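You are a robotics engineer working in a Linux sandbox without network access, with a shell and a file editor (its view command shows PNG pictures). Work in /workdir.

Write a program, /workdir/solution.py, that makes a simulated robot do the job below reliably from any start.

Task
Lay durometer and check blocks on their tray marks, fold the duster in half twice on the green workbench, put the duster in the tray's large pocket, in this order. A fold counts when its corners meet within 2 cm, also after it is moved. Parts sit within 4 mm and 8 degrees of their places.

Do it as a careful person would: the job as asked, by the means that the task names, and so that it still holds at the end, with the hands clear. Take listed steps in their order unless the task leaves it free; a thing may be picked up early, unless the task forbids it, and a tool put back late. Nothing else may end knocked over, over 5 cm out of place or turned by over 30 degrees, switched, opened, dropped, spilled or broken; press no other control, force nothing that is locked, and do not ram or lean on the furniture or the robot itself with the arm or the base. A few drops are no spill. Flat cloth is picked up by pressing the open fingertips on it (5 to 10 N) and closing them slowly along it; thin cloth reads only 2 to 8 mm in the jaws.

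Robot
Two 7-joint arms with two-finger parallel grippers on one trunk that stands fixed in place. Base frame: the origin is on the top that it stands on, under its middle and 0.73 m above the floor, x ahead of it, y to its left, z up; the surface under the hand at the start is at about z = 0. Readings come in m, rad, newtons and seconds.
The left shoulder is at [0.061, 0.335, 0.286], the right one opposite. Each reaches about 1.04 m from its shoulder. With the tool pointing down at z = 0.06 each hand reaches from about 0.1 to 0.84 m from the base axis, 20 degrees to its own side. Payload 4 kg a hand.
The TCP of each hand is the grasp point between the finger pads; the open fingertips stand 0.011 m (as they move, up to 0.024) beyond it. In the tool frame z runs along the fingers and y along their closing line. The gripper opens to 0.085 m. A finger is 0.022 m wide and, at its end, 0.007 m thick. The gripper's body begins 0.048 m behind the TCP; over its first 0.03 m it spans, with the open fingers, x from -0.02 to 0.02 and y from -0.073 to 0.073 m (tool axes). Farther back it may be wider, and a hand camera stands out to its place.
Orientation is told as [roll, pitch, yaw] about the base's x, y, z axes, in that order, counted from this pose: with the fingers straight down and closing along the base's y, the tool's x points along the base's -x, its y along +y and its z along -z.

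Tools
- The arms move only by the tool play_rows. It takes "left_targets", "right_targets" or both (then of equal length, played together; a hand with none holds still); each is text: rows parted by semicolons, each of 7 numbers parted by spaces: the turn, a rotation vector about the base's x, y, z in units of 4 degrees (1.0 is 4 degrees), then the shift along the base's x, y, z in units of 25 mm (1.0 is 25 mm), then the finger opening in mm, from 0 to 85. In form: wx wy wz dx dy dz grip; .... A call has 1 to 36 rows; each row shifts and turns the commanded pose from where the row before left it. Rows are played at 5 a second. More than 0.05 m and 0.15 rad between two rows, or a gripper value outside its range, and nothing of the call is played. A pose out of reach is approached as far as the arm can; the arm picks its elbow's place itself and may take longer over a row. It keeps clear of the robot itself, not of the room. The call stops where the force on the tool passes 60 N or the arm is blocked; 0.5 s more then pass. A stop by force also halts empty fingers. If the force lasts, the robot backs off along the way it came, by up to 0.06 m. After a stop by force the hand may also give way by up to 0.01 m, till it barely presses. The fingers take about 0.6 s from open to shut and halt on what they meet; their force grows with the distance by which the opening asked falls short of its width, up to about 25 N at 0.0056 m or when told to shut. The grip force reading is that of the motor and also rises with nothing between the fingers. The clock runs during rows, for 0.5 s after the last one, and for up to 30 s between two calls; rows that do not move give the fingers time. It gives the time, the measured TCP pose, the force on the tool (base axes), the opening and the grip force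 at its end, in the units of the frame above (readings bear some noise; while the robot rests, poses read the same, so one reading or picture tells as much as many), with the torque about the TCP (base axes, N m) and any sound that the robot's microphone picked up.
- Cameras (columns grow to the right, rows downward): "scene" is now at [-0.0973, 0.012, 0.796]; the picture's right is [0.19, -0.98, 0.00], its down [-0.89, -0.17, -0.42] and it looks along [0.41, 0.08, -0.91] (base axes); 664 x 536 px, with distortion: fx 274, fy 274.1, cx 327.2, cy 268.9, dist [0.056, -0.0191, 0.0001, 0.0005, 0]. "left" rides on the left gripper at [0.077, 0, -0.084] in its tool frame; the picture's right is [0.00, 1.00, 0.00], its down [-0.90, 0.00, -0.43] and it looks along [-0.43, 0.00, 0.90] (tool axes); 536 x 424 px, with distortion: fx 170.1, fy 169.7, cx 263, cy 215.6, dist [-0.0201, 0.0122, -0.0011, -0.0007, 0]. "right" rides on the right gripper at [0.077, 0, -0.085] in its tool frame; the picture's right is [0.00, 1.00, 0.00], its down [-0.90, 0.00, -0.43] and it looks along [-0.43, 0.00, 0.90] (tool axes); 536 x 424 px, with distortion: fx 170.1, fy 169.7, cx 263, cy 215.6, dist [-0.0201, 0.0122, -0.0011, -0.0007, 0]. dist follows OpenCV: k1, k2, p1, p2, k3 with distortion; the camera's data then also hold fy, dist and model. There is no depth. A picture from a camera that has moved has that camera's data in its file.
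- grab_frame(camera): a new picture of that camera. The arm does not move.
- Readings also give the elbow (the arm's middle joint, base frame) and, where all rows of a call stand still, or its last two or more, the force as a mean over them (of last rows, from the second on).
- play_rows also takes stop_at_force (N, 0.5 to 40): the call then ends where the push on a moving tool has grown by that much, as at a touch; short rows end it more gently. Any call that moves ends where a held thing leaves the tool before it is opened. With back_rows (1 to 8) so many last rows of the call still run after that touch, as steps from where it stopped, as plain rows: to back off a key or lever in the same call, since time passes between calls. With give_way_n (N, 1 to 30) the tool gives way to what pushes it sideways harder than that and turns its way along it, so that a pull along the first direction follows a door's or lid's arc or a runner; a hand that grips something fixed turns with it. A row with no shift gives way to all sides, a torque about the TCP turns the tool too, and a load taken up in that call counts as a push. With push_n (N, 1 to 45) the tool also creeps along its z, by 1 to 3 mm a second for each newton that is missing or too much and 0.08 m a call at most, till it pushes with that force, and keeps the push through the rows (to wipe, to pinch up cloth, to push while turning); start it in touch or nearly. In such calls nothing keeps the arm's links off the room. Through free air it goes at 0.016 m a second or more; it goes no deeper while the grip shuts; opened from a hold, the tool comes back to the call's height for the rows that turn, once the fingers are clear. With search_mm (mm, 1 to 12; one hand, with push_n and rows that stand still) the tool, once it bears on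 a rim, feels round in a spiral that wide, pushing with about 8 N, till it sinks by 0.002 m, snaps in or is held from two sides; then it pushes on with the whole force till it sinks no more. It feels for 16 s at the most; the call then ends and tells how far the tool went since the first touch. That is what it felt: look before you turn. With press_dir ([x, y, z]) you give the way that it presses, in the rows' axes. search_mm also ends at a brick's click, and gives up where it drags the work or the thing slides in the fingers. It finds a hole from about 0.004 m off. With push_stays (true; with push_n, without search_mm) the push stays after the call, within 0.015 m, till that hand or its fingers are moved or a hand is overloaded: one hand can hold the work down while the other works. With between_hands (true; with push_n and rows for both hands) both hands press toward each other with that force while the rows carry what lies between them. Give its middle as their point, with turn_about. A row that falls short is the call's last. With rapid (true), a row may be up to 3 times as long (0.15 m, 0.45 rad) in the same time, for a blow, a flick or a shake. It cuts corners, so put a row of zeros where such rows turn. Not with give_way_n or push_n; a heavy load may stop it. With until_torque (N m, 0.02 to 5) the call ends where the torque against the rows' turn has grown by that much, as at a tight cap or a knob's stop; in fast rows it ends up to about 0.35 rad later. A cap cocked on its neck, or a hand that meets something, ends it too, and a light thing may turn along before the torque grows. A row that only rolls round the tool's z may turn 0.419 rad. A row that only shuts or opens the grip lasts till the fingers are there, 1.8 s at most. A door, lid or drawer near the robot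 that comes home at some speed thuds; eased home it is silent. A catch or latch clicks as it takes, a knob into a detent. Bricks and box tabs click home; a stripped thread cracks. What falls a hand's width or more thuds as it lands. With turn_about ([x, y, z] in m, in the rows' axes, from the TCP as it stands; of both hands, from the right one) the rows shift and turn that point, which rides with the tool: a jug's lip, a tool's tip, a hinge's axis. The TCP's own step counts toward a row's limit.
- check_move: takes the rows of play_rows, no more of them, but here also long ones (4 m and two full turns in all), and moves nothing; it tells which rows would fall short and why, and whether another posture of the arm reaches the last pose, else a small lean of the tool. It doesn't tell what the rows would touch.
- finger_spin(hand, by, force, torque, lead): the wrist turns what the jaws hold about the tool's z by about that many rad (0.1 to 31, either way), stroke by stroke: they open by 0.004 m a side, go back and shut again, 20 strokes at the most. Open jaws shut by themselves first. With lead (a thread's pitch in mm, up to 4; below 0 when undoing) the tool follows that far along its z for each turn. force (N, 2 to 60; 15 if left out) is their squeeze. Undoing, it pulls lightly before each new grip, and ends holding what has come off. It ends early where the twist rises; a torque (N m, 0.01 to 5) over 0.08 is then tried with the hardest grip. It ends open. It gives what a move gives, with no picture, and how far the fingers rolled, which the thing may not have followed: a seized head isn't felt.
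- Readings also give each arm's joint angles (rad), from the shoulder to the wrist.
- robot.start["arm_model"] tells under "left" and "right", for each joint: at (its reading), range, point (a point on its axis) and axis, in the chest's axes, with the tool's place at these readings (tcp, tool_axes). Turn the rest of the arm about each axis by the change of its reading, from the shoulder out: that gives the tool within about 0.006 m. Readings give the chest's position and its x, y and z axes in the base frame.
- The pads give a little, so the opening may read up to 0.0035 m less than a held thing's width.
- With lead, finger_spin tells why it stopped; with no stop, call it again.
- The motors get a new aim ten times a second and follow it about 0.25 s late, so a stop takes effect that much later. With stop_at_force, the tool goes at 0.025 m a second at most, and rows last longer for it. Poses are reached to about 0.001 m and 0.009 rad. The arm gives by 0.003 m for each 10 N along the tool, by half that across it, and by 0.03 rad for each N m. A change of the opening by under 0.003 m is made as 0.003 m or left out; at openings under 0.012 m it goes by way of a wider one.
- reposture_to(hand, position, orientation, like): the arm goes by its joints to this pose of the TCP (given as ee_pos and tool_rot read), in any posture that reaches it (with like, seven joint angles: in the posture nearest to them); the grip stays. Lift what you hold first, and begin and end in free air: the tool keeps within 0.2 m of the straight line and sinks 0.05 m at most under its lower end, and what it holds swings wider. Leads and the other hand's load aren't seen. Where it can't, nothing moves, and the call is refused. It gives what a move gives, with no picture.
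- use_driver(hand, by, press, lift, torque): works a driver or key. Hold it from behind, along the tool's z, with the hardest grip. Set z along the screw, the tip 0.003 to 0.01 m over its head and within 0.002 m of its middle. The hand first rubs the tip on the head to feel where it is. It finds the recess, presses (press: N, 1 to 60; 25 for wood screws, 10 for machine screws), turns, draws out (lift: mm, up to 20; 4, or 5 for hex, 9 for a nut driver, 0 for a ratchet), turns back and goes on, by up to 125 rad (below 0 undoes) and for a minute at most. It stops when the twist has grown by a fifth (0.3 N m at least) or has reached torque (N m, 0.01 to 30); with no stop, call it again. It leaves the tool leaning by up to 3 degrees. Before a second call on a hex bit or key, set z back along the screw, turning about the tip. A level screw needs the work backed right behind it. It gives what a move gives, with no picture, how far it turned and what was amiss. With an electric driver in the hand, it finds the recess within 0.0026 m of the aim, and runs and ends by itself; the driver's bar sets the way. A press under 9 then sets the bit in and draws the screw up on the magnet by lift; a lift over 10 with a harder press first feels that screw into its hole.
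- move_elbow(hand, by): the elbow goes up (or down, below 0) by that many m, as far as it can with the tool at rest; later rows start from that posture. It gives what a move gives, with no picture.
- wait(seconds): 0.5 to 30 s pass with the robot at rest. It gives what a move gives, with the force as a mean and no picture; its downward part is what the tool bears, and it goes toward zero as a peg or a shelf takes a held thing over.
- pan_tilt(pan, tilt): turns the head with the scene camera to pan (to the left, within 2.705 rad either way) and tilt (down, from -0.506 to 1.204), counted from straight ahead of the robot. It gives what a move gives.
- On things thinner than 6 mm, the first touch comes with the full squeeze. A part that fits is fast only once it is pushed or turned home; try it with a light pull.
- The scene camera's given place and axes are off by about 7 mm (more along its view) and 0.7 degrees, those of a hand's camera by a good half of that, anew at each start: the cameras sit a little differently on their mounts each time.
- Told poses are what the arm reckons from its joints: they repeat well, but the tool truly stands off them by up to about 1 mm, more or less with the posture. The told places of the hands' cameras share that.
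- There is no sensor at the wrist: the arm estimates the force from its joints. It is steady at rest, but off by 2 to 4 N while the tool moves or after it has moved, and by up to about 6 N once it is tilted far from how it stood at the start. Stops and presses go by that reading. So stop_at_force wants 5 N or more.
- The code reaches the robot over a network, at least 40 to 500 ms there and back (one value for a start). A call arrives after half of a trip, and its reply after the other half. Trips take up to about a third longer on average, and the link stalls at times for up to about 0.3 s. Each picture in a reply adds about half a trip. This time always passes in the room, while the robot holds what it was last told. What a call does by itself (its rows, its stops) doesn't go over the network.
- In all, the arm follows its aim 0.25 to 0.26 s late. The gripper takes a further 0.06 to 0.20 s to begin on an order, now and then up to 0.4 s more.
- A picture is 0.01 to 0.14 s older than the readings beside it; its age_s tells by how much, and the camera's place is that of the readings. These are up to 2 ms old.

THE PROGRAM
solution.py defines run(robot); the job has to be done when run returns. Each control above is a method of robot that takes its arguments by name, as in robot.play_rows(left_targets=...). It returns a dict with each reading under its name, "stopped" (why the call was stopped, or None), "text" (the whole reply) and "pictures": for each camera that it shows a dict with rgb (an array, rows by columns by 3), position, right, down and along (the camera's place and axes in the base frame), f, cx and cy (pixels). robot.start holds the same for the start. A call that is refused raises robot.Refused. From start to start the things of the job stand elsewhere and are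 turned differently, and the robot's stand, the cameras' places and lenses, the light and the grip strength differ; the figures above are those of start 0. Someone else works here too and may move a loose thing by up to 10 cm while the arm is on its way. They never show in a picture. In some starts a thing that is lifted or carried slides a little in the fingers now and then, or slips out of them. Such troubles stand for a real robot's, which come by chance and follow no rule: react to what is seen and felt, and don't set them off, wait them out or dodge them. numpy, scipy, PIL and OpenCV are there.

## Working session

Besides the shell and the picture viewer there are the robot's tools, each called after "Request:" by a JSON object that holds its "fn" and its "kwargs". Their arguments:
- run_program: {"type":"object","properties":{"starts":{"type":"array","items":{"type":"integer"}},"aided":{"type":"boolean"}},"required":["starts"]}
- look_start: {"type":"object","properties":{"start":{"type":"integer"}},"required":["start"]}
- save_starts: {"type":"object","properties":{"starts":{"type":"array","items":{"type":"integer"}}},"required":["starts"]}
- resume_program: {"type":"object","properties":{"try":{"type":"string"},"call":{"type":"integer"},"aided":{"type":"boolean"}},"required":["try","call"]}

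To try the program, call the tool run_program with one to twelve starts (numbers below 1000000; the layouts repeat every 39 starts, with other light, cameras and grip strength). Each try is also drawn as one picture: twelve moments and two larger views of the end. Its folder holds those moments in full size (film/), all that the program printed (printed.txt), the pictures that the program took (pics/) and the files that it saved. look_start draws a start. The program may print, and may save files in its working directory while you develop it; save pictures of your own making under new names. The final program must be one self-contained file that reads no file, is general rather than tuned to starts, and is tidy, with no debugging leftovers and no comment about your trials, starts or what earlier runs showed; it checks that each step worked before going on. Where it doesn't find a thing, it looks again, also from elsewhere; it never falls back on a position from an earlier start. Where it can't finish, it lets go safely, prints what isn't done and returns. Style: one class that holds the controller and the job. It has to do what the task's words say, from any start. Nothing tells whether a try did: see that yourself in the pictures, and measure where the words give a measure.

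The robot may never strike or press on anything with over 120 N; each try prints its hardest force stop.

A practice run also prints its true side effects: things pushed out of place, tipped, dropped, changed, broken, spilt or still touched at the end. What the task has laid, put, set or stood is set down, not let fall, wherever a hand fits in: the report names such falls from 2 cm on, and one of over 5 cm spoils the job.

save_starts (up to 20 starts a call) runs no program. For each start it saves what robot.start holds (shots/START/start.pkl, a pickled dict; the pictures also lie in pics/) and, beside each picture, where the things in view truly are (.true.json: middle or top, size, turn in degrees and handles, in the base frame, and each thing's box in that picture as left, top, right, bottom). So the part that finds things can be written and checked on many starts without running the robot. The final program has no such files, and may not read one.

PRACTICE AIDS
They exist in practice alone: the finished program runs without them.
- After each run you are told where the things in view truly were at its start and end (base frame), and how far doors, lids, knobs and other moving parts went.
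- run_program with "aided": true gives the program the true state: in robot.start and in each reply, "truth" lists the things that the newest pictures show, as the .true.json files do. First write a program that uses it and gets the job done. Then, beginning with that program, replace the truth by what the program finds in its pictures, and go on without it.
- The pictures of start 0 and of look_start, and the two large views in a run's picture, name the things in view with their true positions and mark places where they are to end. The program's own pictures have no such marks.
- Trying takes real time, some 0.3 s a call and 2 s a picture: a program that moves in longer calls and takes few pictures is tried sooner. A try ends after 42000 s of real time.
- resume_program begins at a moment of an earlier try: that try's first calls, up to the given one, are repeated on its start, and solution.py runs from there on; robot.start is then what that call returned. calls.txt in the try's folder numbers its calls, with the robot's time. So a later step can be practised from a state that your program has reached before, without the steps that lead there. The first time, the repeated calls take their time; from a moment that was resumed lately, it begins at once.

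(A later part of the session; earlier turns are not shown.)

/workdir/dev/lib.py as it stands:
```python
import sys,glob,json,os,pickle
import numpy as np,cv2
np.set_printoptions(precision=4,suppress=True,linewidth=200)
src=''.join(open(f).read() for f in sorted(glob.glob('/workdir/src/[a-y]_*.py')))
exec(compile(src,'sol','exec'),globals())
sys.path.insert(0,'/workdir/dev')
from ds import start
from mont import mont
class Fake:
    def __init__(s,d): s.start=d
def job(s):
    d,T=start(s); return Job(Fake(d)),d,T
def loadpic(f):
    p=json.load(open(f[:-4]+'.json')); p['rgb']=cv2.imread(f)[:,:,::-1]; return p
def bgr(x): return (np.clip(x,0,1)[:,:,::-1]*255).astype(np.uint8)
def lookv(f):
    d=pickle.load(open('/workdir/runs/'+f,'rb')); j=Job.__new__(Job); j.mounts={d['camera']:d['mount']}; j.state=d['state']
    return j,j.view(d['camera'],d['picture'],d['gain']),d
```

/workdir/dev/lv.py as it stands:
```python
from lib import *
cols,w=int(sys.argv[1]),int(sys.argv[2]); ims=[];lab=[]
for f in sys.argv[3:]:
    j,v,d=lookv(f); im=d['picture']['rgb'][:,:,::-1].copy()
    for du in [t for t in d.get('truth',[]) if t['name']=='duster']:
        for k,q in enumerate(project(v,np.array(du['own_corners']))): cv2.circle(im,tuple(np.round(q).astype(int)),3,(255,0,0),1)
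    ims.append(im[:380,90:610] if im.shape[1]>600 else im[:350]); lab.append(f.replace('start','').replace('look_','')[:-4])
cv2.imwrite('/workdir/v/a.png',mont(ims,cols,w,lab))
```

View /workdir/v/a.png

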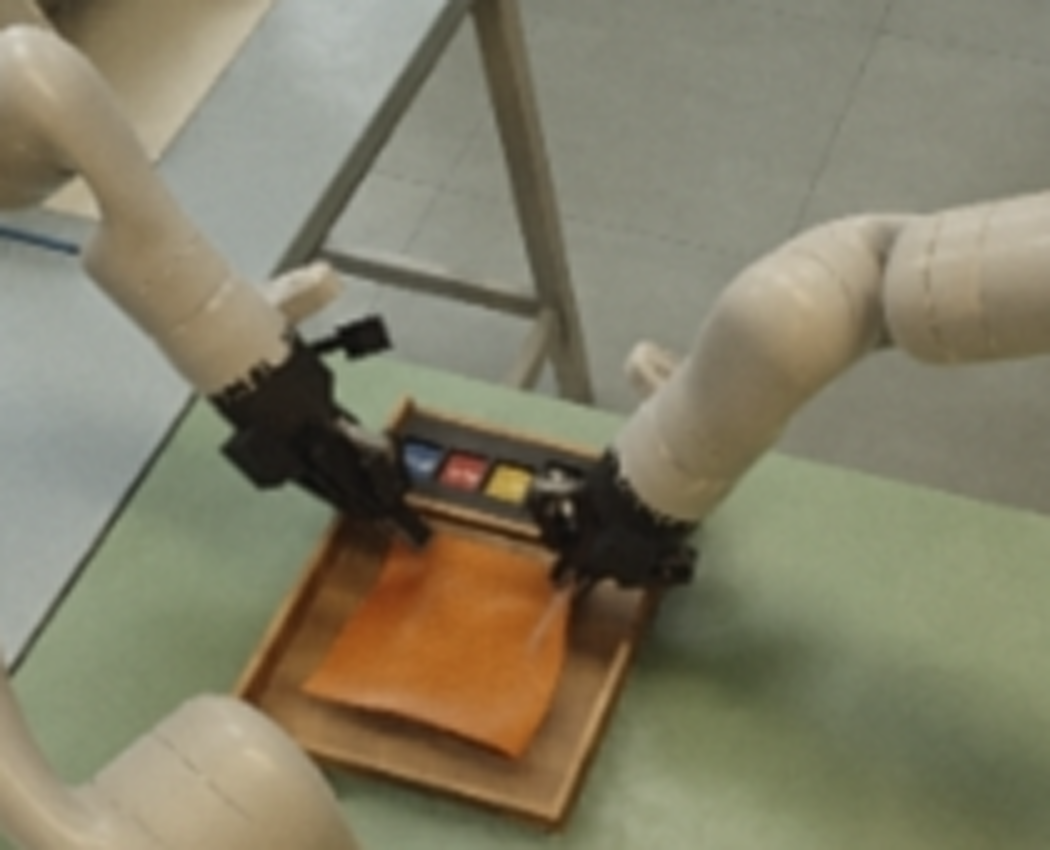

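```bash
cd /workdir; cat src/e_parts.py; cat dev/u3.py; cat dev/pl.sh dev/cl.sh
```

```text
    def survey(self):
        """Finds the bench, the tray, the duster and, roughly, the parts."""
        views = {camera: self.view(camera, picture, self.gains[camera]) for camera, picture in self.robot.start["pictures"].items()}
        view = views.pop("scene")
        self.find_bench(view)
        self.find_far_edge(views.values())
        self.find_marks(view)
        self.find_heap(view)
        for name in SHAPES:
            for point in self.candidates(view, name)[:1]:
                self.places[name] = Place(point, 0.0, 0.0)

    def views(self, hand, points):
        """Pictures of the bench, from the head and then from the hand above each of the points."""
        yield self.look("scene")
        for point in points:
            yield self.look_at(hand, point, 0.24, ahead=0.03)
            yield self.look("scene")

    def find_marks(self, view):
        if not self.find_tray(view):
            points = [SHOULDER["left"][:2] + 0.4 * towards(angle) for angle in (-0.2, -0.8, 0.3)]
            if not any(self.find_tray(view) for view in self.views("left", points)):
                raise Setback("the tray was not found")

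    # ----------------------------------------------------------------- parts

    def search(self, name):
        """Finds a part and measures it from close by."""
        points = [SHOULDER["right"][:2] + r * towards(angle) for r, angle in
                  ((0.25, -0.6), (0.4, 0.0), (0.3, 0.9), (0.58, 0.8), (0.42, -0.5))]
        tried = []
        for view in self.views("right", points):
            self.find_heap(view)
            for point in self.candidates(view, name)[:2]:
                earlier = sum(distance(point, other) < 0.03 for other in tried)
                if earlier < 3:
                    tried.append(point)
                    hand = self.nearest_hand(point)
                    yaw = self.easy_yaw(hand, point) + 1.2 * (-1) ** earlier if earlier else None
                    place = self.measure(hand, name, Place(point, 0.0, self.support(point)), yaw)
                    if place:
                        return place
        place = self.measure("left", name, Place(self.in_tray(MARKS[name]), 0.0, FOAM))
        if place is None:
            raise Setback("it was not found")
        return place

    def nearest_hand(self, point):
        return "left" if self.radius("left", point) < 0.6 else "right"

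    def measure(self, hand, name, place, yaw=None):
        """The part's place as seen from right above it, followed if it has moved."""
        for _ in range(3):
            self.sight = self.look_at(hand, place.point, place.base + 0.085, yaw)
            seen = self.part(self.sight, name, place)
            if seen is None or outside(seen.point, self.bench) > 0:
                return None
            settled = distance(seen.point, place.point) < 0.025 and self.support(seen.point) == seen.base
            place = self.places[name] = seen._replace(base=self.support(seen.point))
            if settled:
                return place
        return None

    def grasp_pose(self, place, grasp):
        """Where the TCP is when the fingers hold the part."""
        shape = place.shape
        tilt = grasp.pitch * normal(towards(grasp.yaw))
        height = (shape.grip_height if grasp.final else 0.004) + 0.011 * abs(math.sin(grasp.pitch))
        middle = at(place.point + shape.grip_along * towards(place.angle), place.base + height + 0.005)
        return middle - attitude(grasp.yaw, tilt)[:, 2] * (tip_depth(1000 * grasp.width) - 0.005), tilt

    def grasps(self, name, place):
        """The ways to take the part, best first. A final one lets the left hand lay it on its mark."""
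        shape = place.shape
        plan = plan_view(self.sight, place.point, 0.06, place.base + 0.015, 0.001)
        things = coloured(plan, "orange", *(BLOCKS if name == "durometer" else ("teal", *set(BLOCKS) - {name})))
        for wall, middle in ((self.tray_outline(), -0.004), (self.pocket_outline(), 0.004)):
            things |= np.abs(outside(plan.grid, wall) - middle) < 0.006
        middle, options = place.point + shape.grip_along * towards(place.angle), []
        for hand in HANDS:
            for quarter in range(0, 4, 2 if name == "durometer" else 1):
                yaw = self.yaw_for(hand, middle, place.angle + quarter * PI / 2, 2 * PI)
                width, local = shape.length if quarter % 2 else shape.width, np.abs((plan.grid - middle) @ frame(yaw).T)
                crowded = things[(local[..., 0] < 0.014) & (np.abs(local[..., 1] - width / 2 - 0.011) < 0.008)].mean()
                axis = normal(towards(yaw))
                pitch = max((self.lean(hand, at(middle, z), axis) @ axis for z in (0.03, 0.09)), key=abs)
                pitch = min(pitch, STEEPEST - shape.tipping * (width == shape.width))
                final = hand == "left" and pitch == 0 and quarter % 2 == 0 and not shape.tipping and place.base < FOAM
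                cost = 2 * abs(pitch) + (0.4 * quarter if final else 1.0) + 6 * crowded
                cost += 1.5 * (width != shape.width) + shape.tipping * (quarter > 0)
                cost += 100 * self.strain(hand, at(middle, 0.03), pitch * axis) + 0.05 * abs(yaw - self.pose(hand)[3])
                cost += 3 * max(0.0, abs(yaw - self.easy_yaw(hand, middle)) - 2.2)
                cost += 3 * (distance(middle, SHOULDER[HANDS[hand == "left"]]) < 0.22)
                options.append((cost, Grasp(hand, yaw, pitch, width, final)))
        return [grasp for _, grasp in sorted(options)]

    def pick(self, name, place, choice):
        """Takes the part and lifts it a little."""
        for _ in range(3):
            grasp = self.grasps(name, place)[choice]
            hand, before = grasp.hand, place
            place = self.measure(hand, name, place, grasp.yaw)
            if place is None:
                raise Setback("it was lost from sight")
            change = wrap(place.angle - before.angle)
            if distance(place.point, before.point) < 0.012 and abs(change) < 0.2 and place.shape == before.shape:
                break
        else:
            raise Setback("it does not lie still")
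        grasp = grasp._replace(yaw=grasp.yaw + change)
        goal, tilt = self.grasp_pose(place, grasp)
        opening = 1000 * grasp.width + (16 if hand in self.calibrated else 26)
        if not self.move({hand: [way(goal + 0.05 * UP, grasp.yaw, opening, tilt), way(goal + 0.024 * UP, tilt=tilt)]}):
            raise Setback("the hand does not get to it")
        if not self.move({hand: way(goal, tilt=tilt)}, stop_at_force=12):
            raise Setback("the fingers met something")
        self.move({hand: way(grip=0)})
        pose = self.pose(hand)
        offset = np.array([(place.point - pose[:2]) @ towards(pose[3]), place.base - pose[2]])
        hold = Hold(hand, name, place.shape, grasp.width, grasp.pitch, offset, wrap(round((place.angle - grasp.yaw) / (PI / 2)) * PI / 2))
        self.check_hold(hold)
        self.hold = hold
        self.move({hand: way(pose[:3] + 0.03 * UP, tilt=tilt)}, step=0.02)
        self.check_hold(hold)
        return hold, grasp.final

    def holds(self, hold):
        return abs(self.width(hold.hand) - hold.width) < 0.004

    def check_hold(self, hold):
        if not self.holds(hold):
            raise Setback("it is not in the fingers")

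    def held_at(self, hold, point, base, yaw):
        """The waypoint that brings the held part's underside to this point and height."""
        return way(at(point - hold.offset[0] * towards(yaw), base - hold.offset[1]), yaw, None, hold.pitch * normal(towards(yaw)))

    def route(self, hand, start, goal, margin):
        """The corners of a short way that does not lead over the duster, and the way's cost."""
        vias = np.stack(np.meshgrid(np.arange(0.14, 0.6, 0.03), np.arange(-0.5, 0.5, 0.03)), -1).reshape(-1, 2)
        vias = np.vstack([(start + goal) / 2, vias[outside(vias, self.bench) < -0.04]])
        parts = np.linspace(0, 1, 12)[:, None, None]
        points = np.concatenate([start + parts * (vias - start), vias + parts * (goal - vias)])
        radii = self.radius(hand, points)
        inner, outer = min(0.28, *self.radius(hand, [start, goal])), max(0.66, *self.radius(hand, [start, goal]))
        barred = (radii < inner - 0.005) | (radii > outer + 0.005) | (distance(points, POSTS[0]) < 0.16)
        over = np.clip(margin - outside(points, self.heap), 0, None).max(0) if self.heap is not None else 0 * vias[:, 0]
        costs = distance(start, vias) + distance(vias, goal) + 10 * barred.any(0) + 10 * np.minimum(over, 0.06)
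        best = np.argmin(costs)
        return vias[best], over[best] > 0.01, costs[best]

    def carry(self, hold, goal, yaw):
        """Carries the held part low over the bench."""
        hand, now = hold.hand, self.pose(hold.hand)
        start = now[:2] + hold.offset[0] * towards(now[3])
        via, over_heap, _ = self.route(hand, start, goal, hold.shape.radius + 0.015)
        share = distance(start, via) / max(distance(start, via) + distance(via, goal), 1e-6)
        middle = self.easy_yaw(hand, via) + (1 - share) * self.twist(hand) + share * (yaw - self.easy_yaw(hand, goal))
        stations = [(start, now[3])] + self.line(hand, start, via, now[3], middle) + self.line(hand, via, goal, middle, yaw)
        path = []
        for point, turn in stations[:-1]:
            position, _, _, tilt = self.held_at(hold, point, 0.085 if over_heap else CARRY, turn)
            path.append(way(position, turn, None, tilt if self.strain(hand, position, tilt) == 0 else None))
        arrived = self.move({hand: path + [self.held_at(hold, goal, CARRY, yaw)]}, step=0.04, hold=1)
        self.check_hold(hold)
        if not arrived:
            raise Setback("the hand did not get there")

    def free_spot(self, hold, for_hand):
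        """A clear spot on the bench that both hands reach, and the yaw to set the part down with."""
        size, start = hold.shape.radius, self.position(hold.hand)[:2]
        spots = np.stack(np.meshgrid(np.arange(0.16, 0.56, 0.03), np.arange(-0.33, 0.4, 0.03)), -1).reshape(-1, 2)
        room = [outside(spots, self.tray_outline()) - 0.03, -outside(spots, self.bench) - 0.025]
        room += [distance(spots, post) - 0.15 for post in POSTS]
        room += [distance(spots, place.point) - SHAPES[name].radius - 0.025 for name, place in self.places.items() if name != hold.name]
        room += [outside(spots, self.heap) - 0.025] if self.heap is not None else []
        costs = 30 * np.clip(size - np.min(room, axis=0), 0, None) + distance(spots, start)
        for hand, reach in ((hold.hand, 0.63), (for_hand, 0.58)):
            costs += 20 * np.clip(np.abs(self.radius(hand, spots) - (reach + 0.3) / 2) - (reach - 0.3) / 2, 0, None)
        spot = min(spots[np.argsort(costs)[:25]], key=lambda spot: costs[distance(spots, spot).argmin()]
                   + self.route(hold.hand, start, spot, size + 0.015)[2] - distance(spot, start)
                   + self.route(for_hand, spot, self.in_tray(MARKS[hold.name]), size + 0.015)[2])

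        def bother(yaw):
            position, _, _, tilt = self.held_at(hold, spot, 0.02, yaw)
            awkward = abs(wrap(yaw + hold.turn - self.easy_yaw(for_hand, spot)))
            return abs(yaw - self.pose(hold.hand)[3]) + 5 * max(0.0, awkward - 1.6) + 200 * self.strain(hold.hand, position, tilt)

        return spot, min(self.easy_yaw(hold.hand, spot) + np.linspace(-2.2, 2.2, 45), key=bother)

    def lower(self, hold, point, base, yaw):
        """Lowers the held part until it bears on something, and tells at what height that was."""
        self.move({hold.hand: self.held_at(hold, point, base + 0.014, yaw)}, hold=1)
        self.check_hold(hold)
        self.move({hold.hand: self.held_at(hold, point, base - 0.002, yaw)}, stop_at_force=8, step=0.003)
        return self.position(hold.hand)[2] + hold.offset[1]

    def let_go(self, hand):
        pose, self.hold = self.pose(hand), None
        opening = min(85.0, max(20.0, 1000 * self.width(hand) + 11))
        self.move({hand: [way(grip=opening), way(pose[:3] + 0.05 * UP, tilt=pose[4:])]}, step=0.03)

    def hand_over(self, hold):
        """Sets the part down where the left hand can take it. A tumbled block is tipped onto its next face."""
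        tipped, tipping = hold, hold.shape.tipping * (hold.width == hold.shape.width)
        if tipping:
            middle = frame(tipping) @ (hold.offset + (0.0, hold.shape.height / 2))
            tipped = hold._replace(pitch=hold.pitch + tipping, offset=middle - (0.0, 0.0175))
        spot, yaw = self.free_spot(tipped, "left")
        self.carry(hold, spot, yaw)
        self.lower(tipped, spot, 0.0, yaw)
        self.let_go(hold.hand)
        self.places[hold.name] = Place(spot, yaw + hold.turn * (not tipping), 0.0, hold.shape)

    def insert(self, hold, feel):
        """Lays the held part into the recess of its mark."""
        hand, name = hold.hand, hold.name
        for _ in range(3):
            point = self.in_tray(MARKS[name])
            yaw = self.yaw_for(hand, point, self.tray.angle - hold.turn, 2 * PI)
            self.carry(hold, point + (CAMERA_OFFSET + hold.offset[0]) * towards(yaw), yaw)
            view = self.look(hand)
            mark = self.mark(view, name, point)
            if mark is None:
                self.find_marks(self.look("scene"))
                continue
            self.note_mark(name, mark)
            if distance(mark.point, point) < 0.02:
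                break
        else:
            raise Setback("its mark was not found")
        yaw += wrap(mark.angle - hold.turn - yaw)
        self.move({hand: self.held_at(hold, mark.point, CARRY, yaw)})
        base = self.lower(hold, mark.point, RECESS_FLOOR, yaw)
        if base > RECESS_FLOOR + 0.004 and feel:
            self.move({hand: way()}, push_n=10, search_mm=5)
            base = self.position(hand)[2] + hold.offset[1]
        if base > RECESS_FLOOR + 0.004:
            raise Setback("it does not go into its recess")
        self.let_go(hand)
        self.places[name] = mark

    def seated(self, name):
        """Whether the part lies on the floor of its recess."""
        mark = self.places[name]
        place = self.part(self.look_at("left", mark.point, mark.base + 0.085, self.yaw_for("left", mark.point, mark.angle)), name, mark)
        return (place is not None and place.shape == SHAPES[name]
                and distance(place.point, mark.point) < 0.003 and abs(wrap(place.angle - mark.angle)) < 0.1)

    def find_tray_by_parts(self):
        """Finds the tray anew, by the parts that lie in it."""
        point = self.in_tray(MARKS["yellow"])
        view = self.look_at("left", point, 0.13, self.yaw_for("left", point, self.tray.angle + PI / 2))
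        places = {name: self.part(view, name, Place(self.in_tray(MARKS[name]), 0.0, RECESS_FLOOR)) for name in ("durometer", "blue")}
        if all(places.values()):
            row = places["blue"].point - places["durometer"].point
            if abs(np.linalg.norm(row) - distance(MARKS["blue"], MARKS["durometer"])) < 0.006:
                self.note_mark("blue", Place(places["blue"].point, heading(row), RECESS_FLOOR))

    def lay(self, name):
        """Takes one part to its mark."""
        place, insertions, mishaps = None, 0, 0
        for _ in range(16):
            try:
                place = place or self.search(name)
                handy = name == BLOCKS[-1] or name in BLOCKS and 0.3 < self.radius("right", place.point) < 0.56
                if handy and "right" not in self.calibrated and mishaps < 2 and not place.shape.tipping:
                    self.calibrate("right", place.point, place.base + BLOCK.height)
                hold, final = self.pick(name, place, mishaps // 2 % 3)
                if not final:
                    self.hand_over(hold)
                    place, mishaps = self.places[name], 0
                    continue
                insertions += 1
                self.insert(hold, feel=insertions > 1)
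                if self.seated(name):
                    return
                raise Setback("it does not sit in its recess")
            except TROUBLES as setback:
                print("%s: %s" % (name, setback))
                mishaps += self.hold is None
                place = self.places[name] if self.recover() else None
        raise Setback("the %s is not on its mark" % name)

    def recover(self):
        """Frees the fingers. True if they held a part, which now stands on the bench."""
        hold = self.hold
        if hold and self.holds(hold):
            try:
                self.hand_over(hold)
                return True
            except Setback:
                pose = self.pose(hold.hand)
                if self.holds(hold):
                    self.move({hold.hand: way(at(pose, -hold.offset[1]), tilt=pose[4:])}, stop_at_force=8)
        for hand in HANDS:
            if self.position(hand)[2] < 0.07 or self.grip[hand] == 0:
                self.let_go(hand)
        return False

    def lay_parts(self):
        for _ in range(3):
            self.calibrate("left", self.in_tray(MARKS["red"]), RECESS_FLOOR)
            if "left" in self.calibrated:
                break
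            self.find_marks(self.look("left"))
        self.find_tray(self.look("left"))
        for name in SHAPES:
            self.lay(name)
_unhand = Job.unhand
def unhand(j, *h, **k):
    peek(j, h[0], 'before unhand'); _unhand(j, *h, **k)
Job.unhand = unhand
_away = Job.put_away
def put_away(j):
    log('PARTS DONE', j.state['t'], time.time() - _T0); limit(j, LIMIT); _away(j)
Job.put_away = put_away
_mv = Job.move
def mv(j, paths, **kw):
    r = _mv(j, paths, **kw)
    if kw.get('pressing') and kw.get('step') == 0.015: log('   wiped', hands(j))
    return r
Job.move = mv
def run(robot): guarded(Job(robot), lambda j: j.run())
#!/bin/bash
# pl.sh run start... : parts part of the log
r=$1; shift
for s in "$@"; do echo "== $s"; sed '/PARTS DONE/,$d' /workdir/runs/${r}_start$s/log.txt | grep -v 'reposture\|calibrate' | sed -E 's/ -> None *$/ -/' | grep -v "${X:-zzz}" | head -${N:-60} | cut -c1-${W:-190}; done
#!/bin/bash
# cl.sh run start... : cloth part of the log, compact
r=$1; shift
for s in "$@"; do echo "== $s"; sed -n '/PARTS DONE/,$p' /workdir/runs/${r}_start$s/log.txt | grep -v '^  File\|^    [a-z~^]\|^Traceback\|^     \|peek before\|^$\|reposture\|Enough\|whole_outline\|put_down' | sed -E -e 's/ -> None//; s/\[\{[^]]*Pi\([^]]*\]//; s/\[S\([^]]*\]//; s/ F\[[^]]*\]//g; s/(examine|sheet|trail|drape) \[.*\] -> /\1 /; s/ open [0-9.]*//; s/l\(4[12][0-9] 4[34][0-9] 2[12][0-9]\) w[0-9.]*//; s/lopsided \[([lr])[^>]*> /lop \1 /; s/^([0-9]+ lop [^v]*view[0-9]+).*/\1/; s/^([0-9]+ (spread_out|fold_once|fold_again)) +->.*/\1/' | grep -v "${X:-zzz}" | cut -c1-${W:-200}; done
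```

```bash
cd /workdir; for s in 39 40 43 46 48 54 55 56 57 58; do [ -d runs/046_start$s ] && (echo "== $s: $(grep -c . runs/046_start$s/printed.txt)"; grep -v duster runs/046_start$s/printed.txt | uniq -c | head -14 | cut -c1-110); done; ls -d runs/046*| tr '\n' ' '; cd dev; python3 lv.py 3 530 046_start43/look_011.pkl 046_start58/look_011.pkl 046_start58/look_016.pkl 046_start40/look_026.pkl 046_start55/look_047.pkl
```

```text
== 39: 3
      2 durometer: it is not in the fingers
      1 blue: it is not in the fingers
== 40: 17
      1 durometer: it is not in the fingers
      1 yellow: the hand did not get there
     14 yellow: the fingers met something
== 43: 14
      1 durometer: it was lost from sight
      1 durometer: it was not found
      1 durometer: it was lost from sight
      1 durometer: it was not found
      2 durometer: it was lost from sight
      1 durometer: it was not found
      3 durometer: it was lost from sight
      1 durometer: it was not found
      1 durometer: it was lost from sight
      1 durometer: it was not found
== 46: 10
      2 durometer: it is not in the fingers
      1 red: it is not in the fingers
      1  hand in paths)
      1            ~~~~~~~~~^^^^^^^^^^^^^^^^^
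      1   File "solution.py", line 1613, in limited
      1     if j.state['t'] > end: raise Enough()
      1                            ^^^^^^^^^^^^^^
      1 <run_path>.Enough
      1 
== 48: 6
      3 yellow: it is not in the fingers
      1 yellow: it does not go into its recess
      1 blue: it is not in the fingers
      1 the right arm keeps its posture: it found no way there; nothing moved
== 54: 6
      1  hand in paths)
      1            ~~~~~~~~~^^^^^^^^^^^^^^^^^
      1   File "solution.py", line 1613, in limited
      1     if j.state['t'] > end: raise Enough()
      1                            ^^^^^^^^^^^^^^
      1 <run_path>.Enough
      1 
== 55: 15
      1 yellow: it is not in the fingers
      2 blue: it is not in the fingers
     11 blue: the fingers met something
== 56: 0
== 57: 3
      2 yellow: the hand does not get to it
      1 yellow: the hand did not get there
== 58: 17
      1 durometer: it is not in the fingers
     15 durometer: it was not found
runs/046_start11 runs/046_start36 runs/046_start39 runs/046_start40 runs/046_start43 runs/046_start46 runs/046_start48 runs/046_start54 runs/046_start55 runs/046_start56 runs/046_start57 runs/046_start58 
```

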